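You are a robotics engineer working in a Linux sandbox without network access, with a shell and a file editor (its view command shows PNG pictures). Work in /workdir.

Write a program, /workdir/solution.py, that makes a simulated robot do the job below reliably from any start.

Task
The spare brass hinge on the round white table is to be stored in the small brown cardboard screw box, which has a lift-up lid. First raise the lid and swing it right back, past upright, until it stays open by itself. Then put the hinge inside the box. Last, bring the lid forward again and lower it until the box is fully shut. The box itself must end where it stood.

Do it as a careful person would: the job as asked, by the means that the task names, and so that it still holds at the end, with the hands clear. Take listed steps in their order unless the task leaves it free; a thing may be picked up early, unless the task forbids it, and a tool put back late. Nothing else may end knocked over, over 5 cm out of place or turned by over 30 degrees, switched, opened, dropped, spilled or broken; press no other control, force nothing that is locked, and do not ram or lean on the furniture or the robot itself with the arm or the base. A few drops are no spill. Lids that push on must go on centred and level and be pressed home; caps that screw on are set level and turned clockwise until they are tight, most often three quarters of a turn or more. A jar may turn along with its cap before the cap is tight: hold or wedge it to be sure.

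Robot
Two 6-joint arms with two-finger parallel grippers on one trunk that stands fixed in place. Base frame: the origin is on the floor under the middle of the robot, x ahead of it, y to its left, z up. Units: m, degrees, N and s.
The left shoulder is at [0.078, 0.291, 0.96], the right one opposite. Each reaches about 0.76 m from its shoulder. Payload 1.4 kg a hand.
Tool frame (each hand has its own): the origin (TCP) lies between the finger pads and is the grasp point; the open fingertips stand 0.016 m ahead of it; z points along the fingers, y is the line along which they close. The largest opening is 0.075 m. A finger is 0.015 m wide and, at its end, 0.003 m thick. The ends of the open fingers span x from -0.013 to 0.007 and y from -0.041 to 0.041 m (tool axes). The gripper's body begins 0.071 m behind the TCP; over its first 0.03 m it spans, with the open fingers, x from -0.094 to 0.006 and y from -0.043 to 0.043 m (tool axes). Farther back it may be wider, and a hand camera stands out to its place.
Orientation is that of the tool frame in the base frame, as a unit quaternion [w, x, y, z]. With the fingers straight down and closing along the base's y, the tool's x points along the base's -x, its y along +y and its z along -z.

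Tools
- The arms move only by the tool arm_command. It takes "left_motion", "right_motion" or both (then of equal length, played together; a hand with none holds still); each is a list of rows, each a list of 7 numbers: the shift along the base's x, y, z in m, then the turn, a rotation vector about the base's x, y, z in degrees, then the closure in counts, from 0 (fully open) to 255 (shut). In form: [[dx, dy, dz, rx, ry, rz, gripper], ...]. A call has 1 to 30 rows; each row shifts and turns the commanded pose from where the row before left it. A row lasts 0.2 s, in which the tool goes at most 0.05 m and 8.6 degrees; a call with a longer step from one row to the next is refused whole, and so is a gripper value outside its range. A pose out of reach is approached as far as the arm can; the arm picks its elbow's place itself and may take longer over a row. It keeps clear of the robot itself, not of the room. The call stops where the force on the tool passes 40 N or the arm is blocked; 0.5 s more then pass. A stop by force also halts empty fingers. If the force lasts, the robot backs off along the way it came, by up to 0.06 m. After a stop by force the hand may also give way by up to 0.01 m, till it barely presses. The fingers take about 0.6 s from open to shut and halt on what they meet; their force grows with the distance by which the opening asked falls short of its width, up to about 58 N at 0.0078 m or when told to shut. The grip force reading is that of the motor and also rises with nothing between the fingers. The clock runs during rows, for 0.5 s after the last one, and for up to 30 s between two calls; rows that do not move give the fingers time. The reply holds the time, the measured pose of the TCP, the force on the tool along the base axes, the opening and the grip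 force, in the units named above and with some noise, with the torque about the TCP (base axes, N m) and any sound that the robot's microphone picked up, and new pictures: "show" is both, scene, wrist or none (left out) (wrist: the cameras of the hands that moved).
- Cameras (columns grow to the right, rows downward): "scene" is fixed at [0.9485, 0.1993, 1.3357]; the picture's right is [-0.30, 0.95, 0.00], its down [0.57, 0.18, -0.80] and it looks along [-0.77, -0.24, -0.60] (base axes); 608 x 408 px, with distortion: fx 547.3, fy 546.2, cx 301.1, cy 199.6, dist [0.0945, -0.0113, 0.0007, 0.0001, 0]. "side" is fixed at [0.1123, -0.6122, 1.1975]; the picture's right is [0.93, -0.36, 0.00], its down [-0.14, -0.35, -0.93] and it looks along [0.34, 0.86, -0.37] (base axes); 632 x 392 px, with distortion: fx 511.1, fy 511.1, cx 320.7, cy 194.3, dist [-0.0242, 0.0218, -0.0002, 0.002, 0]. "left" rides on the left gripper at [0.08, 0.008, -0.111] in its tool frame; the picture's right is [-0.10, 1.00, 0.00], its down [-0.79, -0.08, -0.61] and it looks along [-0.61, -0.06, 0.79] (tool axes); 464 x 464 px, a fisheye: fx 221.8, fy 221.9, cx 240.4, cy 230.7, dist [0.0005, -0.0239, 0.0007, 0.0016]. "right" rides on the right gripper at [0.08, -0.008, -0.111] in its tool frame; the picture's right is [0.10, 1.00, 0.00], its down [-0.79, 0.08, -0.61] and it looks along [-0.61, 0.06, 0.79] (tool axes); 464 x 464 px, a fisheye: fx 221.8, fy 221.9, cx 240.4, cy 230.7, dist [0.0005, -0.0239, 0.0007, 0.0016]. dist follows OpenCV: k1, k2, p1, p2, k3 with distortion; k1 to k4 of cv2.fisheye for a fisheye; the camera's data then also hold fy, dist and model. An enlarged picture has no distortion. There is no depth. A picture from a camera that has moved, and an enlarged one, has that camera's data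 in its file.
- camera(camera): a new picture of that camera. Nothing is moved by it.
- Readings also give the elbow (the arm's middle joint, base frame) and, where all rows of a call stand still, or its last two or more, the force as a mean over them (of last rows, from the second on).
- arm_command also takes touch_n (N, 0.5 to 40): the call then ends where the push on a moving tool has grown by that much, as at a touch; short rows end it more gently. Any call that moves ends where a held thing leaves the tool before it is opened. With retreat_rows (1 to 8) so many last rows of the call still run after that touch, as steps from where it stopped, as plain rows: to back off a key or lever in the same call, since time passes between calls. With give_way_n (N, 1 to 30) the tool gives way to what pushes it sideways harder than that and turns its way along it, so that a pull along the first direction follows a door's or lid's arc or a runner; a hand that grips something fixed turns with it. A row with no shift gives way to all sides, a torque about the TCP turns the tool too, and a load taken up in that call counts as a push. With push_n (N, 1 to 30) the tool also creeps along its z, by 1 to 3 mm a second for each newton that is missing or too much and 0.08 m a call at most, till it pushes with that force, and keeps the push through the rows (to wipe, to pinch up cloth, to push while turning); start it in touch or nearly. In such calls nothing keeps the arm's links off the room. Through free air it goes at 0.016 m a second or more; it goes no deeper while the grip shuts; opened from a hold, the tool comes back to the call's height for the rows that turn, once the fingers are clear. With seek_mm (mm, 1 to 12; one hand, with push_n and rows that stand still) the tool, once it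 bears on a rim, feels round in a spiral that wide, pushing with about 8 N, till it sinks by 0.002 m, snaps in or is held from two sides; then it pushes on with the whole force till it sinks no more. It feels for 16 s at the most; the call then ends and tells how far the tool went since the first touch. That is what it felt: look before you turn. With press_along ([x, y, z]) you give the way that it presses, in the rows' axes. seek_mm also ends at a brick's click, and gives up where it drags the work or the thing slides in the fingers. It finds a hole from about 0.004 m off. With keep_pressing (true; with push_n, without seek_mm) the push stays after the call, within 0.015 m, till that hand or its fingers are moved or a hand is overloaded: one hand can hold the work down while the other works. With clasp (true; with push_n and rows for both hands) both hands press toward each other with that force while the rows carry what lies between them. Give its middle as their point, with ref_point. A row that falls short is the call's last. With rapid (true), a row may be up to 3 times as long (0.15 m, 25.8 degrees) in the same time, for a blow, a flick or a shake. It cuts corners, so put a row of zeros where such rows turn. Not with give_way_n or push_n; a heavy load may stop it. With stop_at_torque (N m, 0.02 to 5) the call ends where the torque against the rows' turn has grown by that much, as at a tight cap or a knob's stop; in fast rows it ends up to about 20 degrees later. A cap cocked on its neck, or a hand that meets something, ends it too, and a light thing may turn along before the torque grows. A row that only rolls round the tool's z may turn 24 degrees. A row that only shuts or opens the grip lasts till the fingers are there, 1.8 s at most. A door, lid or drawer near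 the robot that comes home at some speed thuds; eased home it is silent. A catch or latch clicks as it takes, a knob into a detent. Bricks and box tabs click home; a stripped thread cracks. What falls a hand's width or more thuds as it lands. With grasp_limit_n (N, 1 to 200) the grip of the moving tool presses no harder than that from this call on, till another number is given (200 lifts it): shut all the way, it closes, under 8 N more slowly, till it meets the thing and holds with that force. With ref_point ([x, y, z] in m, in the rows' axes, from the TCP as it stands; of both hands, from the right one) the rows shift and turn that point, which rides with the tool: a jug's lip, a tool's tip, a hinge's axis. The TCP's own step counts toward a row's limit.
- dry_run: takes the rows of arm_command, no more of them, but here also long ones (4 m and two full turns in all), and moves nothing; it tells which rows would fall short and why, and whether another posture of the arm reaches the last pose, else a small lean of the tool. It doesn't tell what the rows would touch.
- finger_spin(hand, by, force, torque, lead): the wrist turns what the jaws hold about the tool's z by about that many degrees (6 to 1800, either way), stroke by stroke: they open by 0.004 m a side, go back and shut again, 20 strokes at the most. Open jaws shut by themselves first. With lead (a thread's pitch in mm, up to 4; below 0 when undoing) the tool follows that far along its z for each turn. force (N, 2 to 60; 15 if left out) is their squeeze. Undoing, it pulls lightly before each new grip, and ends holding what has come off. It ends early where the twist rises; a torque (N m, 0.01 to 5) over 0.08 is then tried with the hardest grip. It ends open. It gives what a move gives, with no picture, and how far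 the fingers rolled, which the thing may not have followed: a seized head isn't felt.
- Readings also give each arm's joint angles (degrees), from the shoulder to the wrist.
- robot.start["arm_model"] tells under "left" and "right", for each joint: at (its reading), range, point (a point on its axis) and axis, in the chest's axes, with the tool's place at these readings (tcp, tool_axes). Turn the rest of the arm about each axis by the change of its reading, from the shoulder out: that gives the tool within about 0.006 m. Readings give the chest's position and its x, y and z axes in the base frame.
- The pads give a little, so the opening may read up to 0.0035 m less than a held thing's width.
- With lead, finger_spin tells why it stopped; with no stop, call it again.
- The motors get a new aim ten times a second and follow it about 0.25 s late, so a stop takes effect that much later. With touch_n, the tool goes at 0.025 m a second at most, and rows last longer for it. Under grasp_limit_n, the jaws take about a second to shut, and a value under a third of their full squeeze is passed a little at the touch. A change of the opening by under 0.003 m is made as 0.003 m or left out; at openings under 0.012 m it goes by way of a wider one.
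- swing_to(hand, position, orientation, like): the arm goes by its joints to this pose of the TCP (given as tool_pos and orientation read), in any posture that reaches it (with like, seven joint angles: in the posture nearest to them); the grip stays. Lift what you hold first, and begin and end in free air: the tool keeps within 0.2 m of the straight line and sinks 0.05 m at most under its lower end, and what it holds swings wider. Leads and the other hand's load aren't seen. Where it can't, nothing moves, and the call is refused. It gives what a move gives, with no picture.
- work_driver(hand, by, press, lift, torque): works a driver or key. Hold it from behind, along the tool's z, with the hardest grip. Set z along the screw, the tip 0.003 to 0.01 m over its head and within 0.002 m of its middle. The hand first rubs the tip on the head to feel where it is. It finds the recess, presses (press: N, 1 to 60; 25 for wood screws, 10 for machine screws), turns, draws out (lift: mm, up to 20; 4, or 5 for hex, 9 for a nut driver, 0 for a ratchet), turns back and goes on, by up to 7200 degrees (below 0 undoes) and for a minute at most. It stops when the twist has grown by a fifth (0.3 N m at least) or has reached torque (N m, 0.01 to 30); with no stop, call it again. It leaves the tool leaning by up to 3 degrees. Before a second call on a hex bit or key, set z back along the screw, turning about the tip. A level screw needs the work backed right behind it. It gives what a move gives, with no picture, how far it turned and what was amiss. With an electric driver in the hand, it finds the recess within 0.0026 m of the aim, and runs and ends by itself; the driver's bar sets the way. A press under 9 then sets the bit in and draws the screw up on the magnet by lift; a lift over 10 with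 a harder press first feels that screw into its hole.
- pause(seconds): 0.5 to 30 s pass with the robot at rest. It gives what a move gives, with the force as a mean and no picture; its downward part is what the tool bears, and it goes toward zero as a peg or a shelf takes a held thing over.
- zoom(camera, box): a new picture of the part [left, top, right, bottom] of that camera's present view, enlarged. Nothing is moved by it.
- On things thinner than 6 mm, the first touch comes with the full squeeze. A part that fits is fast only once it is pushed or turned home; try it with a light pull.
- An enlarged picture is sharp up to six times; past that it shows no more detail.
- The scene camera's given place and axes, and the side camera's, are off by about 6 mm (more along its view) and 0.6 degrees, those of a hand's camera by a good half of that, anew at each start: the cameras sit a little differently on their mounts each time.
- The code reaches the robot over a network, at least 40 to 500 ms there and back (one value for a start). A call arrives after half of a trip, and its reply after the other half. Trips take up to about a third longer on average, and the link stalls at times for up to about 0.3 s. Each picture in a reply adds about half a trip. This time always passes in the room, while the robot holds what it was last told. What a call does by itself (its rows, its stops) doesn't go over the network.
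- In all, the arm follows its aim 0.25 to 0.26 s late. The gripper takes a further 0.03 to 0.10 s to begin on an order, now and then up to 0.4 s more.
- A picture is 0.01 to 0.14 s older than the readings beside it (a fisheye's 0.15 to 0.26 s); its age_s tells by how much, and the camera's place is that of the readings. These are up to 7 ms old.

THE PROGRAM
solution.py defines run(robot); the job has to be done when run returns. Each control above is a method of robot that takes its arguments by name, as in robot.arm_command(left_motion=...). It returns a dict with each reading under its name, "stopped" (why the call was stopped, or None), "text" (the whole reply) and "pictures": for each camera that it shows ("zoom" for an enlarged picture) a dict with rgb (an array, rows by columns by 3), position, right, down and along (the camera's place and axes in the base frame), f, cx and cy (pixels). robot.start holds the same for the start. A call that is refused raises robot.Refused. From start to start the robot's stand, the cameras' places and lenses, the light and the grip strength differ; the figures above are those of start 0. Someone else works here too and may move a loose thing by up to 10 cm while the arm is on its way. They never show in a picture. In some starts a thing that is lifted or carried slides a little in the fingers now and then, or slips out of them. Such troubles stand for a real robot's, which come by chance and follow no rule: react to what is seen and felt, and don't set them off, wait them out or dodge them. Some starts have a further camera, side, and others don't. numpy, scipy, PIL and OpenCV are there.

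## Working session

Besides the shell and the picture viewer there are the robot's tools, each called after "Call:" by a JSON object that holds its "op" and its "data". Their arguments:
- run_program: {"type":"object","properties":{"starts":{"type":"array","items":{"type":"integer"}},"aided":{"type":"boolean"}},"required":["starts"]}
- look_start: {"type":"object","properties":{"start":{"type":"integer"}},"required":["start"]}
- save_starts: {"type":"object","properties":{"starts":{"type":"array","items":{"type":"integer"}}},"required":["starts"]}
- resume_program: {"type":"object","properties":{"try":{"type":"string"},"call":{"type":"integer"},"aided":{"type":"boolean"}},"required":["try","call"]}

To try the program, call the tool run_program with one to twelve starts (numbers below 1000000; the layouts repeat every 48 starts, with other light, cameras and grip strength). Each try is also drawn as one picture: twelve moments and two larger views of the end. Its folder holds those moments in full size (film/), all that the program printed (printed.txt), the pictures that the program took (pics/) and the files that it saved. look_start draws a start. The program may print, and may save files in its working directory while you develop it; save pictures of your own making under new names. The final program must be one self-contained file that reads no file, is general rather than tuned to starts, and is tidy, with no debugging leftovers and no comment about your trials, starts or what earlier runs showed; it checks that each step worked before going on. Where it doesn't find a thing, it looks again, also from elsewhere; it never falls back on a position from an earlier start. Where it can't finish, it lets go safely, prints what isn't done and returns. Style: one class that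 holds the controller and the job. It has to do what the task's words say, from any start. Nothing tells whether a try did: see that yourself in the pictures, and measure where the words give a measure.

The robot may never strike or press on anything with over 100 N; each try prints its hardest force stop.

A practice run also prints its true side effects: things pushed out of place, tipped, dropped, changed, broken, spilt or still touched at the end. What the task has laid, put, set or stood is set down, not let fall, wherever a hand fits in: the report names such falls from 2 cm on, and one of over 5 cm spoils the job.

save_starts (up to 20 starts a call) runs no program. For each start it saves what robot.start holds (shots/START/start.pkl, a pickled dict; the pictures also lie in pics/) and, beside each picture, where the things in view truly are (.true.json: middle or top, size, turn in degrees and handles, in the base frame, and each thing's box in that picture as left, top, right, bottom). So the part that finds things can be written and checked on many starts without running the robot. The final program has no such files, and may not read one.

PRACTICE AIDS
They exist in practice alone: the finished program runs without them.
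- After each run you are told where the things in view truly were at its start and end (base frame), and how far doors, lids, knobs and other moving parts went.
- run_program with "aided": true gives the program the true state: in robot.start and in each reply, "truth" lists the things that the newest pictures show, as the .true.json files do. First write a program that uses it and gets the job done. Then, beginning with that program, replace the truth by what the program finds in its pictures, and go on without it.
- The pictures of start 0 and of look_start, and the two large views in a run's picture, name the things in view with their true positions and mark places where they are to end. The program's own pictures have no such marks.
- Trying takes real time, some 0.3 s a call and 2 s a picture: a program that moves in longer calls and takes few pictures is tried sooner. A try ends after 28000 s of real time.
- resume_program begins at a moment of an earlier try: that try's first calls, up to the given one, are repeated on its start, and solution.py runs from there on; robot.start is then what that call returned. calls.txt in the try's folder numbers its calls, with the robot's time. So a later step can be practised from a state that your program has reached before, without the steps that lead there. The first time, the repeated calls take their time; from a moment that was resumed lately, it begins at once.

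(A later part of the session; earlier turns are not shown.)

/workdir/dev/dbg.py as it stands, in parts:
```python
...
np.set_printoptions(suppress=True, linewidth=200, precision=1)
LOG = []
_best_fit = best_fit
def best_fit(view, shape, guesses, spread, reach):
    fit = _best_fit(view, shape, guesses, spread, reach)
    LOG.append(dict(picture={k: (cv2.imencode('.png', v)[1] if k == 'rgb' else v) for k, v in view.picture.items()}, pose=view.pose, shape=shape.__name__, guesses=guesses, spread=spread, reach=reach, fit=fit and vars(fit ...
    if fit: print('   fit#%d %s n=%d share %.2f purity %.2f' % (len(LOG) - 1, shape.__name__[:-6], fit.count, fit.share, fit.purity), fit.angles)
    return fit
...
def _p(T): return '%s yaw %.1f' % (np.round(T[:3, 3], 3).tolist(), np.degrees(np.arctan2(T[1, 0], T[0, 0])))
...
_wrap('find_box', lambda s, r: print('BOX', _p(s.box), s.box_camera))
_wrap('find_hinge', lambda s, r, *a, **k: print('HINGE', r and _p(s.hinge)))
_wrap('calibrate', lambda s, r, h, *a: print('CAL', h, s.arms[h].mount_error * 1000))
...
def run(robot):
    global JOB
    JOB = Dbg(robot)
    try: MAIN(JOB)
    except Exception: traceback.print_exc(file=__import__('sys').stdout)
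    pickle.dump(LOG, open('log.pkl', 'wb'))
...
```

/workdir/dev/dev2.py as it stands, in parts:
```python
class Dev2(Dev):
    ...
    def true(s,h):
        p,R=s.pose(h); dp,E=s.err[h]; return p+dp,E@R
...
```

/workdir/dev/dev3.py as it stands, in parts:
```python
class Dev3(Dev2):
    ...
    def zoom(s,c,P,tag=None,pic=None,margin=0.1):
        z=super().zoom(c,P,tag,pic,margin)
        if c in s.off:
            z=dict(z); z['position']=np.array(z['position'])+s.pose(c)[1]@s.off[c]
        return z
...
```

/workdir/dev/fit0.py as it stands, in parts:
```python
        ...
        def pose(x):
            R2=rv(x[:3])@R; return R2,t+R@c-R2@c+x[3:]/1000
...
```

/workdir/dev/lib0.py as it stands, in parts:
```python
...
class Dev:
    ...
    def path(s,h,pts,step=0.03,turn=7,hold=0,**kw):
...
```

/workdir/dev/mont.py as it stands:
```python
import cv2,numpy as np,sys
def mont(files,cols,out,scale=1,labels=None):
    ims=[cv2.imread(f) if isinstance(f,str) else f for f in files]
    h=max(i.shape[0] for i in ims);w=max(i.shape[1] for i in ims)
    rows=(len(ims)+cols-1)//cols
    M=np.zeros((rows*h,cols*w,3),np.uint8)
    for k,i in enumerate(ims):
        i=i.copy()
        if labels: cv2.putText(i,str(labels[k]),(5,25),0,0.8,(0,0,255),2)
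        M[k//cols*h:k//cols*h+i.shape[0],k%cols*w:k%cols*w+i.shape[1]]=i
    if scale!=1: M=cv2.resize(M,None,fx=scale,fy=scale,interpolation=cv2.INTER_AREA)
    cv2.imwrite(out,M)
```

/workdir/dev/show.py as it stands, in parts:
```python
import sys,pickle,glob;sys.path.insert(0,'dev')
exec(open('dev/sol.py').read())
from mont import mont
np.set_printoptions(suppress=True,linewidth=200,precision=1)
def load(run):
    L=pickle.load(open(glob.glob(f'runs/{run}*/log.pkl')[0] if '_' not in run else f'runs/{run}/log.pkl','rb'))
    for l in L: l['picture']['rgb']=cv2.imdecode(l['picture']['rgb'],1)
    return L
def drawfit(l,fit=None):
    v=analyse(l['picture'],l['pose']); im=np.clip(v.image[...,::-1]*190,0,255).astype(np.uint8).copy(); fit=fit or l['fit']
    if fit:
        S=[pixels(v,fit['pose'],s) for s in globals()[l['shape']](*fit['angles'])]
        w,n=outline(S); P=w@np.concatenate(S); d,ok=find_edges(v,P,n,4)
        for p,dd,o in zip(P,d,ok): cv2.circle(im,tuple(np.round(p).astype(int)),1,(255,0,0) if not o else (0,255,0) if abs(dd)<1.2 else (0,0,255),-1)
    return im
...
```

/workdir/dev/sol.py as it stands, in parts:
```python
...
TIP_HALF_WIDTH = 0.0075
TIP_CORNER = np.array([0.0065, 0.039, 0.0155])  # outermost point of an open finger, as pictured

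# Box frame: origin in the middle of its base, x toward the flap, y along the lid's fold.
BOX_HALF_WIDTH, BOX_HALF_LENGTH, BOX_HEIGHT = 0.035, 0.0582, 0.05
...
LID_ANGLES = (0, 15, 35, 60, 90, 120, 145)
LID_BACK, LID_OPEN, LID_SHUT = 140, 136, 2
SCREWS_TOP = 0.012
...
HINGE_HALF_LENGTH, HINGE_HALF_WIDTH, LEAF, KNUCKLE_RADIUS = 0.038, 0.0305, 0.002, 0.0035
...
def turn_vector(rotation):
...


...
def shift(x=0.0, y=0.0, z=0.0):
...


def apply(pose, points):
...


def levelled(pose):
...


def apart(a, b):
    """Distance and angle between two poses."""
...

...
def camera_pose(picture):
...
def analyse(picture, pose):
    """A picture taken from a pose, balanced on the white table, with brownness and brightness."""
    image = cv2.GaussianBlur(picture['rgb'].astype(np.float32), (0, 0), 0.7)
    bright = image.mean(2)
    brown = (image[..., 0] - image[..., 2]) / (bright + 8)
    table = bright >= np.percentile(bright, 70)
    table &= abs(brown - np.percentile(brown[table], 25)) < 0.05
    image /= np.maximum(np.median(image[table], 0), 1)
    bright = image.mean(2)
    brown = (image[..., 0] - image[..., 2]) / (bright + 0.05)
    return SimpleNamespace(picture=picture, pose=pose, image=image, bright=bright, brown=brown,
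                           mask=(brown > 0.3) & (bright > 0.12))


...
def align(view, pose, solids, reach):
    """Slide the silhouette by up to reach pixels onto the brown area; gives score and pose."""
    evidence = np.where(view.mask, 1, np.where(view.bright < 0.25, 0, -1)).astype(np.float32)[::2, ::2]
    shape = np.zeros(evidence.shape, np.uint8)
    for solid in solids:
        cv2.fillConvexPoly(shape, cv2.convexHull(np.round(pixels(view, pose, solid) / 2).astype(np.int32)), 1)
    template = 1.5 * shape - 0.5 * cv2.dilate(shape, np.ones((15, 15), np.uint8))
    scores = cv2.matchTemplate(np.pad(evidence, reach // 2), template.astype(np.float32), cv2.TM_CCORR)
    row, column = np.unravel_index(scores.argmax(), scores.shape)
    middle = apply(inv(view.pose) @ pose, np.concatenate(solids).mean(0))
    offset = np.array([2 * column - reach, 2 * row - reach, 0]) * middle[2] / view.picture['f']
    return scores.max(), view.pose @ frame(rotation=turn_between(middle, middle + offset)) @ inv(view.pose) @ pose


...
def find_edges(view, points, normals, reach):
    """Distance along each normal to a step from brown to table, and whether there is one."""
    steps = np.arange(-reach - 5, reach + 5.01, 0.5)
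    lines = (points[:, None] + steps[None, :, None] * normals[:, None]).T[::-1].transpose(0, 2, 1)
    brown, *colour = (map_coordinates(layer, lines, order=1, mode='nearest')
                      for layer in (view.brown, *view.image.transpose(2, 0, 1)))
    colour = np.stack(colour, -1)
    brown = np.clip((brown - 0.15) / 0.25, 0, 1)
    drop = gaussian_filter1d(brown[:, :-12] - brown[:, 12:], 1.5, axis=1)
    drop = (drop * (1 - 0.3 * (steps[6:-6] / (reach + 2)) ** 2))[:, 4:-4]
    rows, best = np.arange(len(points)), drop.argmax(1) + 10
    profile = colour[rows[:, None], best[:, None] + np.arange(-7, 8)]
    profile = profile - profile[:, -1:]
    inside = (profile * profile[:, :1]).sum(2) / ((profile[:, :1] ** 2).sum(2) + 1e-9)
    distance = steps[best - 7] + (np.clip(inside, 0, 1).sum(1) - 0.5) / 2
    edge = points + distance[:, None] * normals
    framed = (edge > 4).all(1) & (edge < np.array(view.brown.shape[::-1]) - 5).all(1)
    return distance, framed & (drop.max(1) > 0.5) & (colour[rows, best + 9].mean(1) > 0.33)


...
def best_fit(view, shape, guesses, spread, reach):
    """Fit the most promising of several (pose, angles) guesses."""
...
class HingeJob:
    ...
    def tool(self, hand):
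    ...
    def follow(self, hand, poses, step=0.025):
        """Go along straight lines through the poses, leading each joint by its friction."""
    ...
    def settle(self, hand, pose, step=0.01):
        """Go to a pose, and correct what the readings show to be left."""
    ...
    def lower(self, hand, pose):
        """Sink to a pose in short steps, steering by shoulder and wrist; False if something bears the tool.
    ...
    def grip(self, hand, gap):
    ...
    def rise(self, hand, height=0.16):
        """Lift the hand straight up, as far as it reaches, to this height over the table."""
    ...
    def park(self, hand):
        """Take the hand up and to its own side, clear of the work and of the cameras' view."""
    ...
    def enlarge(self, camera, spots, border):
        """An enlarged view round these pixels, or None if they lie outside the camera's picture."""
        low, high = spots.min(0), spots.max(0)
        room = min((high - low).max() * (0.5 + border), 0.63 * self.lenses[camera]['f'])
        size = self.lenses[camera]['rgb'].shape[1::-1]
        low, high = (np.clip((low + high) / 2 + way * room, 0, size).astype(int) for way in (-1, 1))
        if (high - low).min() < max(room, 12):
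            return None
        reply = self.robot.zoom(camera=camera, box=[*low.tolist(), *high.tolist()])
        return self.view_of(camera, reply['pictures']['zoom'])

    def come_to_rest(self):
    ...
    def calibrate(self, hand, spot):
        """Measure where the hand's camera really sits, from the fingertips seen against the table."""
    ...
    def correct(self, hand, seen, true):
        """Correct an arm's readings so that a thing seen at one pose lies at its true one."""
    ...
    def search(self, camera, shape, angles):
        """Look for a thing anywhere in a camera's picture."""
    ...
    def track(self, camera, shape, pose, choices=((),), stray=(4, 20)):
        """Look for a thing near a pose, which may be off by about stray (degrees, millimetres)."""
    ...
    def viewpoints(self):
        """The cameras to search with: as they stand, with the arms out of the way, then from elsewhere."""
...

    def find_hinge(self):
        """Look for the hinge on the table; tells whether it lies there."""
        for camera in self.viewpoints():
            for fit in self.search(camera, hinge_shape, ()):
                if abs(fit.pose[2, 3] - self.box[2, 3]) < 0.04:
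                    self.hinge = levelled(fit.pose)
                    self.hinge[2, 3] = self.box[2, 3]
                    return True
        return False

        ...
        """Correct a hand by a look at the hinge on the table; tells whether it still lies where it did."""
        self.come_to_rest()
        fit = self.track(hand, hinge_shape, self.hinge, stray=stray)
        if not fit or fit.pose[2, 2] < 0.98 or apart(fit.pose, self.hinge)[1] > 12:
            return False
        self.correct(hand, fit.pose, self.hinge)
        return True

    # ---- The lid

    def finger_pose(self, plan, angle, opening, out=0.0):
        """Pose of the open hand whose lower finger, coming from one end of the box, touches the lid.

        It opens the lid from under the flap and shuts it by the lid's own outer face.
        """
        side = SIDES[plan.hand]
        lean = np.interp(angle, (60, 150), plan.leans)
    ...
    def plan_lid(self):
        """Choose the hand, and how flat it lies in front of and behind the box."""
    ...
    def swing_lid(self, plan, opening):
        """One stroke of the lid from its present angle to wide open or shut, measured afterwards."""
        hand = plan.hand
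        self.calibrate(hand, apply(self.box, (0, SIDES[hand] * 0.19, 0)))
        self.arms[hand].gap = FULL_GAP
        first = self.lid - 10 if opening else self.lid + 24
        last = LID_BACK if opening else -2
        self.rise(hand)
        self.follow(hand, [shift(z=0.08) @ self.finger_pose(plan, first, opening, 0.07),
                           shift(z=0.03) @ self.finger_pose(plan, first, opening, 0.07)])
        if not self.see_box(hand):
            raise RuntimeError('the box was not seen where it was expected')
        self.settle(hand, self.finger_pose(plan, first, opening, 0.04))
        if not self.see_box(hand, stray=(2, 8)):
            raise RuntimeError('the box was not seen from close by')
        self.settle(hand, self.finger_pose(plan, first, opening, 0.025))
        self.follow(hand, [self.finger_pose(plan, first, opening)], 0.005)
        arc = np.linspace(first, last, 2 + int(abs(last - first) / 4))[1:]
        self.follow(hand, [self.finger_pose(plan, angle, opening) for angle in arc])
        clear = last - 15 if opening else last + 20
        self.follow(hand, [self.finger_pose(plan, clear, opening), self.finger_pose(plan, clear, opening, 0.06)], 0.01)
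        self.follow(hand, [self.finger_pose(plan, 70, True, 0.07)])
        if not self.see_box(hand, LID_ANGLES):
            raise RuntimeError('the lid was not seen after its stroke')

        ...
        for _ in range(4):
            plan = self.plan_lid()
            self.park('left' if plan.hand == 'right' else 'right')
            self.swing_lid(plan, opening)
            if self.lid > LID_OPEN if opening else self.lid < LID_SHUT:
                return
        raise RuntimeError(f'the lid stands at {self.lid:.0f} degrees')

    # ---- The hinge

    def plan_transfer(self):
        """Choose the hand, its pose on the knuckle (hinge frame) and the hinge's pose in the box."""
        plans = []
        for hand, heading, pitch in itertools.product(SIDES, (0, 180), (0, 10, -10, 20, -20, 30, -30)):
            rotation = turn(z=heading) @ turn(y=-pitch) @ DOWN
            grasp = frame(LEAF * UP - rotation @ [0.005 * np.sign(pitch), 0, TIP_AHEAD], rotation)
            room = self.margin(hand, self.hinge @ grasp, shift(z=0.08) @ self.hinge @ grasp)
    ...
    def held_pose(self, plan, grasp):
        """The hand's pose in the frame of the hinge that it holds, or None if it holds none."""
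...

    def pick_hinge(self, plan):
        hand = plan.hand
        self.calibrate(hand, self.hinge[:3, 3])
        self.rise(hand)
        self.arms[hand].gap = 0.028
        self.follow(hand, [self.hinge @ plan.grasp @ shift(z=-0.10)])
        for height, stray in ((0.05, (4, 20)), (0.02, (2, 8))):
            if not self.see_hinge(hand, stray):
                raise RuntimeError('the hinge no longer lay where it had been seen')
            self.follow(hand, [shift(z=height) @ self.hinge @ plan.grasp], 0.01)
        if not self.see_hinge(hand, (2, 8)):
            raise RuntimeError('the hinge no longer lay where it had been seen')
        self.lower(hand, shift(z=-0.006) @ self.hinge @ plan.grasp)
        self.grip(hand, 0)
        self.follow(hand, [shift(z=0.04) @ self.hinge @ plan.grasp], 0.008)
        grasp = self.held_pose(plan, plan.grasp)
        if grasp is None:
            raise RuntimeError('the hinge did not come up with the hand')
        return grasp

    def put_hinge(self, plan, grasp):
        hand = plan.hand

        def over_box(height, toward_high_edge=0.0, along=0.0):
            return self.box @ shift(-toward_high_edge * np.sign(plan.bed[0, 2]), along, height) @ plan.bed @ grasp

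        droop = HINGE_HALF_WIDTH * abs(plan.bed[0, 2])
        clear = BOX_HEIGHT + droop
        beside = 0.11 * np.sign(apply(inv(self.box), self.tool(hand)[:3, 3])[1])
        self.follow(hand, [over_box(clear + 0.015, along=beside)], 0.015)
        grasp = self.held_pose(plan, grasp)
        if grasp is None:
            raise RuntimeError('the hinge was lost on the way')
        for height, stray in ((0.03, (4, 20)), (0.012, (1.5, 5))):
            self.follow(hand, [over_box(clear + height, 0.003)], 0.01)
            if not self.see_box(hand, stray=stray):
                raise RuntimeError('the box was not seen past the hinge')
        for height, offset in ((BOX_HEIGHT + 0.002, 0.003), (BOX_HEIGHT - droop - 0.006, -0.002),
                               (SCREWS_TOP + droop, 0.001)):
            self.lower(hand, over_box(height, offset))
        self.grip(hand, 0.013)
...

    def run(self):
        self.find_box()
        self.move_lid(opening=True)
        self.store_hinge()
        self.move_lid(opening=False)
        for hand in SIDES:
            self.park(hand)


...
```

```bash
cd /workdir; cat runs/015_start3/printed.txt; python3 dev/show.py 3 0.8 015:1,2,4,5,6; ls runs/015_start3 runs/015_start3/pics | head -50
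```

```text
   fit#0 box n=88 share 0.46 purity 0.77 [6.2]
   fit#1 box n=126 share 0.83 purity 0.95 [-0.5]
BOX [0.403, 0.064, 0.707] yaw 30.3 scene
PLAN namespace(hand='left', leans=(68, 55))
   go r t=7 [-316.8 -293.   293.4] err [-0.4 -0.3  1.6] [-0.7  0.4 -0.1] lag [-0.6 -0.6 -0.2  0.1 -0.5 -0.7] Fz -2.1 gap 0.0749
   go l t=10 [-35.  225.7 150. ] err [0.9 0.1 0.8] [-0.2 -0.4  0.2] lag [-0.1 -0.3  0.3 -0.2  0.1 -0.4] Fz -0.2 gap 0.0749
CAL left [-0.3 -2.2 -3.1]
   go l t=16 [ 48.7 113.4 108.7] err [ 1.5  0.7 -0.1] [ 0.1 -0.1 -0.1] lag [ 0.1  0.8 -0.  -1.4 -0.1  0.9] Fz 3.2 gap 0.0749
   fit#2 box n=131 share 0.94 purity 0.98 [-1.]
   corr left [ -3.9 -11.5 -23.6] [3.  1.1 0.2] tot [  2.4 -11.9 -23.6] [2.  2.4 0.2]
   go l t=20 [48.7 83.4 78.7] err [ 1.5  0.1 -0.7] [0.1 0.1 0. ] lag [ 0.3  0.6 -0.1 -1.   0.4  0.5] Fz 3.3 gap 0.0749
   fit#3 box n=176 share 0.92 purity 0.96 [-1.2]
   corr left [ 3.5  0.9 -1.6] [ 0.1 -0.   0.4] tot [  5.1  -9.4 -25.2] [2.1 2.5 0.7]
   go l t=24 [48.7 68.4 78.7] err [-0.  -0.  -0.6] [0.1 0.1 0. ] lag [ 0.2  0.6 -0.4 -0.4  0.3  0.2] Fz 3.8 gap 0.0749
   go l t=26 [48.7 43.4 78.7] err [ 0.5  0.5 -0.6] [ 0. -0. -0.] lag [ 0.3  0.6 -0.4 -0.4  0.4  0.4] Fz 2.7 gap 0.0749
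   go l t=36 [-83.3  34.7 138.4] err [-1.1  1.3 -3.1] [0.2 0.1 0.1] lag [0.1 0.1 0.  0.4 0.2 0.2] Fz 1.0 gap 0.0749
   go l t=39 [-69.2  96.3 151.5] err [-1.5  2.4 -1.9] [0.5 0.3 0.3] lag [-0.1 -0.3 -0.1 -0.  -0.6 -0.2] Fz -1.9 gap 0.0749
   go l t=41 [ -2.5 112.3 160.8] err [ 2.8  0.3 -0.3] [-0.1 -0.7 -0.1] lag [ 0.1  0.3 -0.  -0.4 -0.1  0.5] Fz 2.3 gap 0.0749
   fit#4 box n=38 share 0.83 purity 0.93 [147.8]
   corr left [-3.8  1.1 -0.1] [-0.6 -2.  -0.7] tot [  1.2 -10.3 -25.3] [2.6 0.5 0.1]
LID 147.8
  TRUE  lid [145.6] [0.3] box [[0.409, 0.068, 0.745], 121.0, 0] hinge [[0.47, -0.076, 0.723], 90.0, 0]
   fit#5 hinge n=184 share 0.97 purity 0.97 []
HINGE [0.47, -0.094, 0.707] yaw 0.3
PLAN ('right', '[ 0.  0. 18.] [0. 0. 0.]', array([-11.8, -11.8,  89.4]), 22)
   go l t=52 [ 36.9 310.7 293.4] err [-0.6 -0.4 -1.9] [ 0.1  0.5 -0.2] lag [ 0.   0.4 -0.7  0.4  0.3 -0.2] Fz -3.1 gap 0.0749
   go r t=56 [ -71.2 -166.8  150. ] err [ 0.3  0.6 -0.7] [ 0.3  0.  -0.1] lag [ 0.2  0.5 -0.3  0.3 -0.1 -0.4] Fz 0.5 gap 0.0749
CAL right [-3.4 -3.8  9. ]
   go r t=60 [ -70.9 -166.1  160. ] err [-0.5  0.6 -2.3] [-0.   0.4  0. ] lag [ 0.1 -0.9 -0.4  0.3 -0.1 -0.3] Fz -0.9 gap 0.0749
   go r t=62 [ -21.3 -170.2  118. ] err [-0.9  0.4  1.4] [ 0.   0.  -0.1] lag [-0.2  1.1 -0.8  0.4  0.3  0.2] Fz -0.2 gap 0.0281
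   fit#6 hinge n=91 share 0.52 purity 0.76 []
FAIL pick_hinge the hinge no longer lay where it had been seen
Traceback (most recent call last):
  File "solution.py", line 813, in run
    try: MAIN(JOB)
         ~~~~^^^^^
  File "solution.py", line 816, in MAIN
    def MAIN(j): j.run()
                 ~~~~~^^
  File "solution.py", line 739, in run
    self.store_hinge()
    ~~~~~~~~~~~~~~~~^^
  File "solution.py", line 734, in store_hinge
    self.put_hinge(plan, self.pick_hinge(plan))
                         ~~~~~~~~~~~~~~~^^^^^^
  File "solution.py", line 794, in g
    r = f(s, *a, **k); show(s, r, *a, **k); return r
  File "solution.py", line 693, in pick_hinge
    raise RuntimeError('the hinge no longer lay where it had been seen')
RuntimeError: the hinge no longer lay where it had been seen
runs/015_start3:
calls.txt
film
film.png
log.pkl
pics
printed.txt
solution.py

runs/015_start3/pics:
000_left.json
000_left.png
000_right.json
000_right.png
000_scene.json
000_scene.png
000_side.json
000_side.png
002_scene.json
002_scene.png
003_zoom.json
003_zoom.png
004_zoom.json
004_zoom.png
009_zoom.json
009_zoom.png
013_zoom.json
013_zoom.png
017_zoom.json
017_zoom.png
027_zoom.json
027_zoom.png
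028_scene.json
028_scene.png
030_scene.json
030_scene.png
031_zoom.json
031_zoom.png
037_zoom.json
037_zoom.png
042_zoom.json
042_zoom.png
```

View /workdir/pics/m0.png

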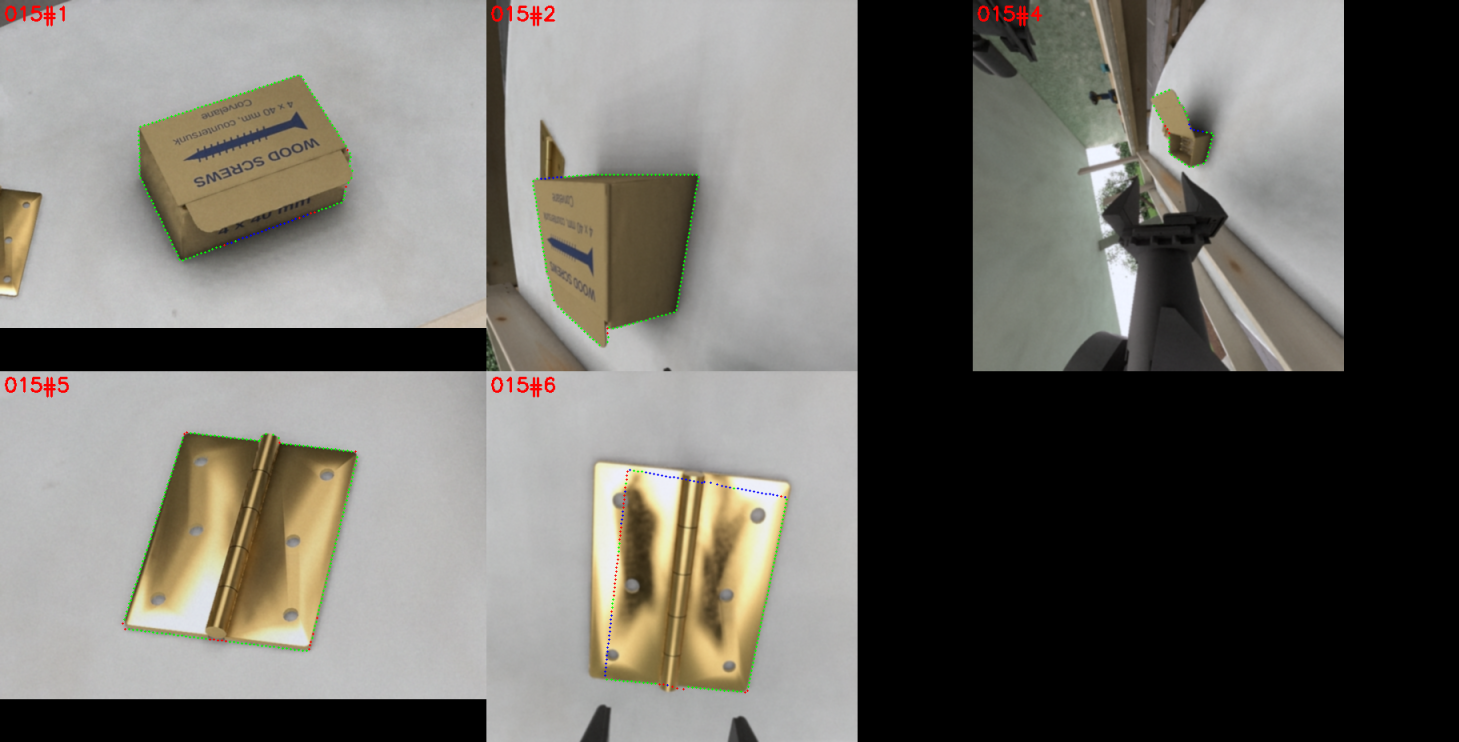

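View /workdir/start0/pics/000_scene.png

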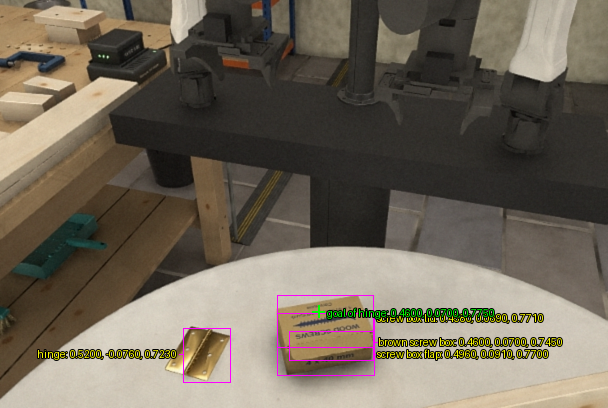

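```bash
cd /workdir; grep -n zoom runs/015_start3/calls.txt | cut -c1-200; cat > dev/z1.py <<'E'
import re,glob,json,numpy as np
for r in sorted(glob.glob('runs/0*')):
    for l in open(r+'/calls.txt'):
        if 'zoom' in l and ('left' in l or 'right' in l):
            n=int(re.match(r'\s*(\d+)',l).group(1)); m=re.search(r'\[([-\d., ]+)\]',l)
            if not m: continue
            b=np.array(eval(m.group(0)))
            try: j=json.load(open(f'{r}/pics/{n:03d}_zoom.json'))
            except Exception as e: continue
            rad=max(np.hypot(x-236,y-232) for x in b[[0,2]] for y in b[[1,3]])/222
            print(r[5:],b,'%.0f'%np.degrees(rad),round(j['f']))
E
python3 dev/z1.py | sort -t']' -k2 -n | tail -22; python3 - <<'E'
import sys;sys.path.insert(0,'dev')
from show import *
L=load('015');l=L[6];v=analyse(l['picture'],l['pose'])
print(l['picture']['rgb'][200,125:165:2].T); print(np.round(v.bright[200,125:165:2]*100),np.round(v.brown[200,125:165:2]*100))
E
```

```text
3:3 2.4 s zoom
4:4 3.3 s zoom
8:8 11.5 s zoom
11:11 18.4 s zoom
14:14 22.2 s zoom
22:22 42.7 s zoom
26:26 46.2 s zoom
30:30 58.1 s zoom
34:34 63.5 s zoom
[[183 183 180 171 204 255 254 255 255 255 253 255 254 255 255 255 253 255 255 252]
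 [181 180 177 161 188 252 254 254 255 255 254 255 254 255 254 255 253 255 254 231]
 [174 173 167 143 136 196 217 227 232 233 230 233 234 235 238 243 242 235 205 158]]
[ 91.  89.  87.  80.  90. 116. 121. 123. 124. 124. 123. 124. 124. 124. 125. 125. 125. 124. 119. 107.] [ 1.  1.  3. 14. 30. 21. 11.  7.  5.  5.  5.  5.  4.  3.  2.  1.  0.  4. 17. 37.]
```

```bash
cd /workdir; cat > dev/z2.py <<'E'
exec(open('dev/sol.py').read())
import pickle,json,glob
R={}
for n in range(60):
    st=pickle.load(open(f'shots/{n}/start.pkl','rb'))
    for c,p in st['pictures'].items():
        v=analyse(p,camera_pose(p)); T={t['name']:t for t in json.load(open(glob.glob(f'shots/{n}/pics/*_{c}.true.json')[0]))['things']}
        if 'hinge' not in T: continue
        b=T['hinge']['box']; sl=np.s_[max(0,int(b[1])-25):int(b[3])+25,max(0,int(b[0])-25):int(b[2])+25]
        m=abs(v.brown[sl])<.1
        if m.sum()>50: R.setdefault(c,[]).append(int(np.percentile(p['rgb'][sl][m].max(1),80)))
for c in R: print(c,sorted(R[c]))
E
python3 dev/z2.py; cat runs/015_start3/pics/027_zoom.json | head -c 600; echo; cat runs/015_start3/pics/042_zoom.json | head -c 600
```

```text
scene [163, 163, 172, 173, 179, 179, 180, 180, 180, 181, 181, 184, 185, 187, 187, 187, 188, 189, 191, 192, 193, 194, 196, 196, 200, 200, 201, 201, 202, 202, 205, 205, 207, 209, 210, 210, 211, 213, 214, 215, 216, 218, 220, 220, 220, 222, 223, 223, 224, 225, 225, 226, 226, 230, 231, 235, 245, 250, 255, 255]
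right [166, 166, 167, 172, 175, 177, 178, 179, 180, 180, 181, 182, 183, 185, 188, 191, 191, 192, 192, 193, 193, 193, 193, 194, 195, 195, 196, 199, 201, 203, 203, 204, 205, 206, 206, 207, 207, 207, 211, 211, 212, 212, 212, 215, 217, 218, 219, 221, 223, 223, 225, 225, 227, 230, 232, 240, 246, 251, 253, 253]
left [160, 170, 170, 172, 172, 173, 173, 174, 175, 177, 179, 179, 181, 186, 186, 187, 189, 190, 192, 195, 197, 197, 197, 199, 199, 199, 200, 201, 202, 203, 204, 204, 205, 205, 205, 206, 206, 207, 208, 208, 213, 213, 214, 214, 215, 216, 217, 217, 218, 221, 224, 224, 229, 230, 231, 232, 241, 248, 248, 255]
side [146, 158, 160, 163, 168, 178, 178, 182, 183, 184, 185, 185, 186, 188, 189, 189, 189, 189, 189, 190, 190, 193, 194, 196, 197, 199, 201, 202, 202, 203, 205, 205, 207, 207, 207, 208, 208, 209, 209, 211, 213, 214, 215, 216, 216, 216, 217, 217, 218, 218, 218, 220, 227, 229, 234, 242, 244, 253, 254, 255]
{"position": [0.2139, 0.2133, 0.9202], "right": [-0.0895, 0.3548, -0.9307], "down": [0.3394, 0.8893, 0.3065], "along": [0.9364, -0.2884, -0.2], "f": 108.2, "cx": 231.8, "cy": 231.8, "age_s": 0.203}
{"position": [0.3882, -0.1014, 0.9364], "right": [-0.1016, 0.9948, 0.0012], "down": [0.7866, 0.0796, 0.6123], "along": [0.609, 0.063, -0.7906], "f": 742.8, "cx": 212.6, "cy": 509.9, "age_s": 0.174}
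```

```bash
cd /workdir; python3 - <<'E'
import re
s=open('dev/sol.py').read()
s=s.replace('''    """A picture taken from a pose, balanced on the white table, with brownness and brightness."""''','''    """A picture taken from a pose, balanced on the white table, with brownness, brightness and glare."""''')
s=s.replace('''    return SimpleNamespace(picture=picture, pose=pose, image=image, bright=bright, brown=brown,
                           mask=(brown > 0.3) & (bright > 0.12))''','''    glare = np.clip((bright - 1.04) / 0.1, 0, 1) * (picture['rgb'].max(2) > 235)
    return SimpleNamespace(picture=picture, pose=pose, image=image, bright=bright, brown=brown,
                           mask=(brown > 0.3) & (bright > 0.12), glare=glare)''')
s=s.replace('''    evidence = np.where(view.mask, 1, np.where(view.bright < 0.25, 0, -1)).astype(np.float32)[::2, ::2]''','''    evidence = np.select([view.mask | (view.glare > 0.5), view.bright < 0.25], [1, 0], -1).astype(np.float32)[::2, ::2]''')
s=s.replace('''    brown, *colour = (map_coordinates(layer, lines, order=1, mode='nearest')
                      for layer in (view.brown, *view.image.transpose(2, 0, 1)))
    colour = np.stack(colour, -1)
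    brown = np.clip((brown - 0.15) / 0.25, 0, 1)
''','''    brown, glare, *colour = (map_coordinates(layer, lines, order=1, mode='nearest')
                             for layer in (view.brown, view.glare, *view.image.transpose(2, 0, 1)))
    colour = np.stack(colour, -1)
    brown = np.clip((brown - 0.15) / 0.25, glare, 1)
''')
old=s[s.index("        low, high = spots.min(0), spots.max(0)\n"):s.index("        reply = self.robot.zoom(")]
new='''        lens = self.lenses[camera]
        low, high = spots.min(0), spots.max(0)
        room = min((high - low).max() * (0.5 + border), 0.63 * lens['f'])
        low, high = (np.clip((low + high) / 2 + way * room, 0, lens['rgb'].shape[1::-1]) for way in (-1, 1))
        centre = np.array([lens['cx'], lens['cy']])
        extent = np.maximum(centre - low, high - centre)
        extent *= min(1, WIDEST_ZOOM * lens['f'] / norm(extent))
        low, high = (np.clip(corner, centre - extent, centre + extent).astype(int) for corner in (low, high))
        if (high - low).min() < max(room, 12):
            return None
'''
s=s.replace(old,new)
s=s.replace('''TIP_CORNER = np.array([0.0065, 0.039, 0.0155])  # outermost point of an open finger, as pictured
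''','''TIP_CORNER = np.array([0.0065, 0.039, 0.0155])  # outermost point of an open finger, as pictured
WIDEST_ZOOM = 1.05  # radians off a fisheye's axis, beyond which a picture is not enlarged
''')
open('dev/sol.py','w').write(s)

d=open('dev/dbg.py').read()
d=d.replace("LOG = []\n","""LOG = []
VERB = open('verbose.txt', 'w'); _print = print
def print(*a, **k):
    k.pop('file', None); _print(*a, file=VERB, flush=True)
    if not str(a[0]).startswith(('   ', 'CAL', 'PLAN', 'HELD', 'BOX', 'HINGE', '  TRUE')): _print(*a)
""")
d=d.replace("traceback.print_exc(file=__import__('sys').stdout)","print(traceback.format_exc()[-500:])")
open('dev/dbg.py','w').write(d)
E
cat > dev/replay.py <<'E'
import sys;sys.path.insert(0,'dev')
from show import *
# replay RUN:i,j -> refit with the current code
ims=[];lab=[]
for a in sys.argv[3:]:
    run,idx=a.split(':'); L=load(run)
    for i in idx.split(','):
        l=L[int(i)]; v=analyse(l['picture'],l['pose']); f=best_fit(v,globals()[l['shape']],l['guesses'],l['spread'],l['reach'])
        print(run,i,f and (f.count,round(f.share,2),round(f.purity,2),f.pose[:3,3]*1000,turn_vector(f.pose),f.angles))
        ims.append(drawfit(l,f and vars(f))); lab.append(run.split('start')[-1]+'#'+i)
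mont(ims,int(sys.argv[1]),'pics/m0.png',float(sys.argv[2]),lab)
E
python3 dev/replay.py 3 0.8 015:5,6; cat dev/sol.py dev/dbg.py > solution.py
```

```text
015 5 (np.int64(184), np.float64(0.97), np.float64(0.97), array([469.8, -94.1, 716. ]), array([ 0.2, -0.8,  0.2]), array([], dtype=float64))
015 6 (np.int64(181), np.float64(0.93), np.float64(0.93), array([466. , -89.4, 720.3]), array([1.9, 2.7, 0.6]), array([], dtype=float64))
```

Call:
{"op": "run_program", "data": {"starts": [3], "aided": true}}

```text
start 3: the program ran to its end; ended at 72 s after 40 calls; force stops 0; side effects: none; picture: runs/016_start3/film.png
truly, at the start (base frame, m): screw box lid middle [0.408, 0.069, 0.771], turned to -0.0 degrees (shut 0.0, open 150.0); hinge middle [0.47, -0.076, 0.723], turned 90.0 degrees; brown screw box middle [0.41, 0.07, 0.745], turned 120.0 degrees; screw box flap middle [0.446, 0.091, 0.77], turned to 4.0 degrees (shut 90.0, open 0.0)
truly, at the end (base frame, m): screw box lid middle [0.356, 0.037, 0.789], turned to 145.3 degrees (shut 0.0, open 150.0); hinge middle [0.554, -0.078, 0.723], turned 38.0 degrees; brown screw box middle [0.409, 0.069, 0.745], turned 121.0 degrees; wood screw middle [0.411, 0.037, 0.727], turned 122.0 degrees; wood screw middle [0.427, 0.049, 0.727], turned 122.0 degrees; wood screw middle [0.42, 0.042, 0.727], turned -61.0 degrees; wood screw middle [0.401, 0.033, 0.727], turned -60.0 degrees; wood screw middle [0.435, 0.055, 0.727], turned -61.0 degrees; screw box flap middle [0.325, 0.019, 0.814], turned to 0.2 degrees (shut 90.0, open 0.0); wood screw middle [0.383, 0.084, 0.727], turned 121.0 degrees; wood screw middle [0.398, 0.097, 0.727], turned 122.0 degrees; wood screw middle [0.417,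 0.105, 0.727], turned 122.0 degrees; wood screw middle [0.391, 0.089, 0.727], turned -60.0 degrees; wood screw middle [0.372, 0.081, 0.727], turned -58.0 degrees; wood screw middle [0.408, 0.099, 0.727], turned -58.0 degrees; mud kitchen frame middle [0.726, 0.271, 0.72], turned 121.0 degrees
truly, parts that move: screw box lid turns from 0 (shut) to 150 (open) degrees: -0 at the start, -0 to 145.3 on the way, 145.3 at the end; screw box flap turns from 90 (shut) to 0 (open) degrees: 4 at the start, 0.2 to 4 on the way, 0.2 at the end
LID 145.5
FAIL pick_hinge the hinge no longer lay where it had been seen
^^
  File "solution.py", line 745, in run
    self.store_hinge()
    ~~~~~~~~~~~~~~~~^^
  File "solution.py", line 740, in store_hinge
    self.put_hinge(plan, self.pick_hinge(plan))
                         ~~~~~~~~~~~~~~~^^^^^^
  File "solution.py", line 804, in g
    r = f(s, *a, **k); show(s, r, *a, **k); return r
  File "solution.py", line 702, in pick_hinge
    raise RuntimeError('the hinge no longer lay where it had been seen')
RuntimeError: the hinge no longer lay where it had been seen
```

```bash
cd /workdir; python3 - <<'E'
s=open('dev/sol.py').read()
a=s.index("    def find_hinge(self):"); b=s.index("    # ---- The lid")
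s=s[:a]+'''    def on_table(self, pose):
        return shift(z=self.box[2, 3] - pose[2, 3]) @ levelled(pose)

    def find_hinge(self):
        for camera in self.viewpoints():
            for fit in self.search(camera, hinge_shape, ()):
                if abs(fit.pose[2, 3] - self.box[2, 3]) < 0.04:
                    self.hinge = self.on_table(fit.pose)
                    return
        raise RuntimeError('the hinge was not found')

    def see_box(self, hand, lids=None, stray=(4, 20)):
        """Correct a hand by a look at the box, and measure the lid's angle."""
        self.come_to_rest()
        fit = self.track(hand, box_shape, self.box, [(lid,) for lid in lids or [self.lid]], stray)
        if not fit:
            raise RuntimeError('the box was not seen where it was expected')
        self.correct(hand, fit.pose, self.box)
        self.lid = fit.angles[0]

    def see_hinge(self, hand, stray=(4, 20)):
        """Follow the hinge by a look from a hand, and correct that hand's height and tilt by it."""
        self.come_to_rest()
        fit = self.track(hand, hinge_shape, self.hinge, stray=stray)
        if not fit or fit.pose[2, 2] < 0.98 or apart(fit.pose, self.hinge)[1] > 3 * stray[0]:
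            raise RuntimeError('the hinge no longer lay where it had been seen')
        self.hinge = self.on_table(fit.pose)
        self.correct(hand, fit.pose, self.hinge)

    def hinge_in_box(self, hand):
        """Look into the open box from above."""
        return True

'''+s[b:]
a=s.index("        if not self.see_box(hand):\n"); b=s.index("    # ---- The hinge")
s=s[:a]+'''        self.see_box(hand, LID_ANGLES if plan.retry else None)
        self.settle(hand, self.finger_pose(plan, first, opening, 0.04))
        self.see_box(hand, stray=(2, 8))
        self.settle(hand, self.finger_pose(plan, first, opening, 0.025))
        self.follow(hand, [self.finger_pose(plan, first, opening)], 0.005)
        arc = np.linspace(first, last, 2 + int(abs(last - first) / 4))[1:]
        self.follow(hand, [self.finger_pose(plan, angle, opening) for angle in arc])
        clear = last - 15 if opening else last + 20
        self.follow(hand, [self.finger_pose(plan, clear, opening), self.finger_pose(plan, clear, opening, 0.06)], 0.01)
        self.follow(hand, [self.finger_pose(plan, 70, True, 0.07)])
        self.see_box(hand, LID_ANGLES)

    def move_lid(self, opening):
        for _ in range(4):
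            plan = self.plan_lid()
            plan.retry = False
            self.park('left' if plan.hand == 'right' else 'right')
            self.swing_lid(plan, opening)
            if self.lid > LID_OPEN if opening else self.lid < LID_SHUT:
                return
        raise RuntimeError(f'the lid stands at {self.lid:.0f} degrees')

'''+s[b:]
a=s.index("    def pick_hinge(self, plan):"); b=s.index("    def run(self):")
s=s[:a]+'''    def pick_hinge(self, plan):
        hand = plan.hand
        self.calibrate(hand, self.hinge[:3, 3])
        self.rise(hand)
        self.arms[hand].gap = 0.028
        self.follow(hand, [self.hinge @ plan.grasp @ shift(z=-0.10)])
        for height, stray in ((0.05, (4, 20)), (0.02, (2, 8))):
            self.see_hinge(hand, stray)
            self.follow(hand, [shift(z=height) @ self.hinge @ plan.grasp], 0.01)
        self.see_hinge(hand, (2, 8))
        self.lower(hand, shift(z=-0.006) @ self.hinge @ plan.grasp)
        self.grip(hand, 0)
        self.follow(hand, [shift(z=0.04) @ self.hinge @ plan.grasp], 0.008)
        grasp = self.held_pose(plan, plan.grasp)
        if grasp is None:
            raise RuntimeError('the hinge did not come up with the hand')
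        return grasp

    def put_hinge(self, plan, grasp):
        hand = plan.hand

        def over_box(height, toward_high_edge=0.0, along=0.0):
            return self.box @ shift(-toward_high_edge * np.sign(plan.bed[0, 2]), along, height) @ plan.bed @ grasp

        droop = HINGE_HALF_WIDTH * abs(plan.bed[0, 2])
        clear = BOX_HEIGHT + droop
        beside = 0.11 * np.sign(apply(inv(self.box), self.tool(hand)[:3, 3])[1])
        self.follow(hand, [over_box(clear + 0.015, along=beside)], 0.015)
        grasp = self.held_pose(plan, grasp)
        if grasp is None:
            raise RuntimeError('the hinge was lost on the way')
        for height, stray in ((0.03, (4, 20)), (0.012, (1.5, 5))):
            self.follow(hand, [over_box(clear + height, 0.003)], 0.01)
            self.see_box(hand, stray=stray)
        for height, offset in ((BOX_HEIGHT + 0.002, 0.003), (BOX_HEIGHT - droop - 0.006, -0.002),
                               (SCREWS_TOP + droop, 0.001)):
            self.lower(hand, over_box(height, offset))
        self.grip(hand, 0.013)
        self.withdraw(hand)

    def withdraw(self, hand):
        self.follow(hand, [self.tool(hand) @ shift(z=-0.055)], 0.008)
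        self.rise(hand)

    def store_hinge(self):
        for _ in range(4):
            self.find_hinge()
            plan = self.plan_transfer()
            self.park('left' if plan.hand == 'right' else 'right')
            try:
                self.put_hinge(plan, self.pick_hinge(plan))
                return
            except RuntimeError as mishap:
                print(mishap)
                self.grip(plan.hand, 0.013)
                self.withdraw(plan.hand)

'''+s[b:]
open('dev/sol.py','w').write(s)
d=open('dev/dbg.py').read()
d=d.replace("print('HINGE', r and _p(s.hinge))","print('HINGE', _p(s.hinge))")
open('dev/dbg.py','w').write(d)
E
cat dev/sol.py dev/dbg.py > solution.py
```

```text
(no output)
```

Call:
{"op": "run_program", "data": {"starts": [3], "aided": true}}

```text
start 3: the program ran to its end; ended at 184 s after 103 calls; force stops 0; side effects: none; picture: runs/017_start3/film.png
truly, at the start (base frame, m): screw box lid middle [0.408, 0.069, 0.771], turned to -0.0 degrees (shut 0.0, open 150.0); hinge middle [0.47, -0.076, 0.723], turned 90.0 degrees; brown screw box middle [0.41, 0.07, 0.745], turned 120.0 degrees; screw box flap middle [0.446, 0.091, 0.77], turned to 4.0 degrees (shut 90.0, open 0.0)
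truly, at the end (base frame, m): screw box lid middle [0.408, 0.063, 0.771], turned to -0.0 degrees (shut 0.0, open 150.0); hinge middle [0.398, 0.056, 0.735], turned -147.0 degrees; brown screw box middle [0.41, 0.064, 0.745], turned 123.0 degrees; long rail middle [0.515, -0.531, 0.83], turned 180.0 degrees; long rail middle [0.53, -0.528, 0.81], turned -180.0 degrees; short rail middle [0.36, -0.65, 0.81], turned -179.0 degrees; screw box flap middle [0.444, 0.087, 0.771], turned to 1.4 degrees (shut 90.0, open 0.0); corner block middle [0.08, -0.645, 0.822], turned 98.0 degrees
truly, parts that move: screw box lid turns from 0 (shut) to 150 (open) degrees: -0 at the start, -0 to 145.1 on the way, -0 at the end; screw box flap turns from 90 (shut) to 0 (open) degrees: 4 at the start, 0.2 to 4 on the way, 1.4 at the end
LID 145.4
LID -0.4
```

```bash
cd /workdir; sed -n '/^HINGE/,$p' runs/017_start3/verbose.txt | cut -c1-330
```

```text
HINGE [0.47, -0.094, 0.707] yaw 0.2
PLAN ('right', '[ 0.  0. 18.] [0. 0. 0.]', array([-11.8, -11.8,  89.4]), 22)
   go l t=52 [ 36.9 310.7 293.4] err [-1.2 -1.4 -1.4] [-0.1  0.6  0. ] lag [-0.   0.5 -0.6  0.3  0.5 -0.5] Fz -2.3 gap 0.0749
   go r t=56 [ -71.4 -166.8  150. ] err [-0.1  0.5 -0.6] [0.2 0.2 0.1] lag [ 0.2  0.5 -0.2  0.2 -0.1 -0.1] Fz -0.9 gap 0.0749
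CAL right [-3.5 -4.   9. ]
   go r t=59 [ -71.4 -166.2  160. ] err [-1.7  0.4 -3.9] [0.2 0.5 0.2] lag [ 0.2 -0.8 -0.8  0.5 -0.   0. ] Fz -2.7 gap 0.0749
   go r t=62 [ -21.5 -170.2  118. ] err [-0.4  0.5  0.9] [-0.   0.2  0.2] lag [-0.3  0.6 -0.1 -0.1  0.2  0.4] Fz 0.4 gap 0.0281
   fit#6 hinge n=170 share 0.89 purity 0.89 []
   corr right [ -2.5   5.5 -13.6] [-3.  -1.4 -0. ] tot [ -4.9   3.5 -13.6] [-1.9 -2.7 -0. ]
   go r t=66 [ -22.5 -164.3   68. ] err [0.9 0.1 0.3] [-0.2 -0.5 -0.2] lag [-0.3  1.2 -1.2  0.4 -0.5 -0.5] Fz 1.1 gap 0.0281
   fit#7 hinge n=176 share 0.78 purity 0.99 []
   corr right [-0.7  0.9 -1.6] [-0.8 -0.6  0. ] tot [ -6.    4.  -15.2] [-2.3 -3.6 -0. ]
   go r t=70 [ -23.  -162.7   38. ] err [1.5 0.4 1.7] [-0.1 -0.5  0.2] lag [-0.3  1.1 -0.8  0.1 -0.3 -0.2] Fz 1.7 gap 0.0281
   fit#8 hinge n=187 share 0.83 purity 0.99 []
   corr right [ 0.1 -0.4  0.3] [ 0.5  0.1 -0. ] tot [ -5.7   3.7 -14.9] [-1.9 -3.2 -0. ]
   low 1.5,-1,25 2.8,-1,23 -0.3,-0,21 0.1,-0,19 -0.5,-0,15 -0.6,-0,12 -1.5,0,9 -1.0,-0,7 -0.6,0,7 -0.6,-0,6 -0.5,1,6 Fz 6.5
   go r t=91 [ -23.5 -161.8   58. ] err [-3.9  0.8 -7.4] [0.3 1.1 0.1] lag [ 0.2 -1.6  0.3  0.3  0.4  0.4] Fz -2.4 gap 0.0056
   fit#9 hinge n=190 share 0.81 purity 0.99 []
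HELD [ 0.8  0.8 19.7] [-2.1  2.2 -0.2]
  TRUE picked lid [145.0] [0.3] box [[0.409, 0.069, 0.745], 121.0, 0] hinge [[0.468, -0.079, 0.754], 90.0, 1]
   go r t=98 [  -5.9 -109.2   91.7] err [-4.3  0.7 -6.6] [ 0.1  1.3 -0. ] lag [ 0.1 -1.4  0.5 -0.9  0.6 -0.4] Fz -1.8 gap 0.0056
   fit#10 hinge n=163 share 0.70 purity 0.95 []
HELD [ 0.1  0.4 19.4] [2.8 3.6 0.4]
   go r t=104 [ -2.4   0.1 106.5] err [-1.7  0.9 -2.3] [0.2 0.8 0.2] lag [ 0.2  0.3 -0.1 -0.2  0.9  0.4] Fz 0.0 gap 0.0056
   fit#11 box n=117 share 0.72 purity 0.94 [143.5]
   corr right [-5.4 -9.4  3.4] [ 1.2  1.  -1.8] tot [ -5.7  -7.1 -11.4] [-1.4 -1.7 -1.8]
   go r t=108 [-2.4  0.1 88.5] err [-3.3 -0.9 -4.4] [-0.3  1.1 -0.1] lag [ 0.2  0.   0.8 -1.2  0.4 -0.4] Fz 0.5 gap 0.0056
   fit#12 box n=124 share 0.66 purity 0.91 [145.2]
   corr right [-0.8 -0.2 -1.7] [-0.4  0.2  0.5] tot [ -6.3  -7.7 -13.1] [-1.9 -1.8 -1.3]
   low -1.6,0,12 0.1,0,9 1.1,1,7 -1.3,0,-0 Fz -0.5
   low 2.3,-1,15 1.2,-0,14 -0.3,-1,10 -0.8,-1,7 -1.2,-1,4 1.5,1,1 Fz -0.2
   low -1.5,1,16 -0.3,1,12 0.1,1,10 0.3,1,8 -1.0,0,1 Fz -0.2
   go r t=135 [-14.4   4.6  93.8] err [-0.  -1.3 -3.8] [-0.   0.5  0.1] lag [ 0.4 -1.3  0.   0.2  0.5  0.6] Fz -2.4 gap 0.0125
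   go r t=137 [-14.4   3.3 160. ] err [-0.7 -1.2 -0.7] [-0.3  0.5 -0.1] lag [ 0.3 -1.1  0.2 -0.4  0.2  0.3] Fz -1.9 gap 0.0125
  TRUE put lid [145.1] [0.4] box [[0.408, 0.069, 0.745], 121.0, 0] hinge [[0.396, 0.061, 0.735], -149.0, 0]
   keep#13
PLAN namespace(hand='left', leans=(62, 50))
   go r t=145 [-316.8 -293.   293.4] err [-0.7  0.8 -0.2] [-0.3 -0.2  0.1] lag [-0.3 -0.2 -1.   0.7 -0.4  0.2] Fz -2.0 gap 0.0125
CAL left [-0.3 -2.5 -3.3]
   go l t=150 [-95.6 100.2 130.5] err [-0.3  0.5 -2.2] [ 0.4  0.1 -0. ] lag [ 0.2  0.2  0.5 -0.3 -0.4  0.4] Fz 2.3 gap 0.0749
   fit#14 box n=114 share 0.86 purity 1.00 [145.7]
   corr left [ 2.5 11.8 -2.4] [ 1.5 -1.2 -1.6] tot [  1.2   2.7 -27.9] [ 3.9  1.4 -2.4]
   go l t=154 [-95.6  70.2 100.5] err [-1.1  0.1 -0.6] [ 0.1 -0.1  0. ] lag [-0.1  0.6 -0.7 -0.  -0.   0.1] Fz 2.0 gap 0.0749
   fit#15 box n=121 share 0.72 purity 1.00 [145.7]
   corr left [ 1.2 -0.  -1.1] [ 0.5 -0.6  0.3] tot [  2.2   3.3 -29. ] [ 4.6  1.1 -2. ]
   go l t=158 [-95.6  55.2 100.5] err [-1.3  0.6  0. ] [-0.  -0.1 -0. ] lag [-0.   0.9 -0.8  0.1  0.1  0.2] Fz 2.6 gap 0.0749
   go l t=160 [-95.6  30.2 100.5] err [-0.2  0.  -0.6] [ 0.1 -0.1 -0.3] lag [ 0.2  0.6 -0.3  0.1  0.4  0.6] Fz 2.0 gap 0.0749
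   go l t=171 [11.8 37.9 90.1] err [-0.  -2.   6.2] [-1.2 -0.7 -0.6] lag [-0.3  1.2 -0.5  0.6  0.2 -0.3] Fz 5.6 gap 0.0749
   go l t=174 [  9.2  97.9 108.7] err [-0.3 -0.1 -0.3] [0.4 0.1 0.2] lag [-0.4 -0.3  0.4 -0.3 -0.7 -0.3] Fz -2.2 gap 0.0749
   go l t=176 [ -2.2 108.2 160.5] err [-0.7 -0.6 -0.4] [0.3 0.3 0.1] lag [-0.5 -0.6 -0.1 -0.  -0.6 -0.5] Fz -3.3 gap 0.0749
   fit#16 box n=79 share 0.99 purity 0.99 [-0.4]
   corr left [ 2.3 -6.1  1.8] [-0.8  2.2 -1.4] tot [  7.3  -0.8 -27.2] [ 2.9  2.5 -3.5]
LID -0.4
  TRUE  lid [-0.0] [1.4] box [[0.41, 0.064, 0.745], 123.0, 0] hinge [[0.398, 0.056, 0.735], -147.0, 0]
   go l t=184 [ 36.9 310.7 293.4] err [-0.1 -0.  -1.7] [0.2 0.7 0.1] lag [-0.2  0.2 -0.5  0.2  0.4 -0.2] Fz -2.4 gap 0.0749
```

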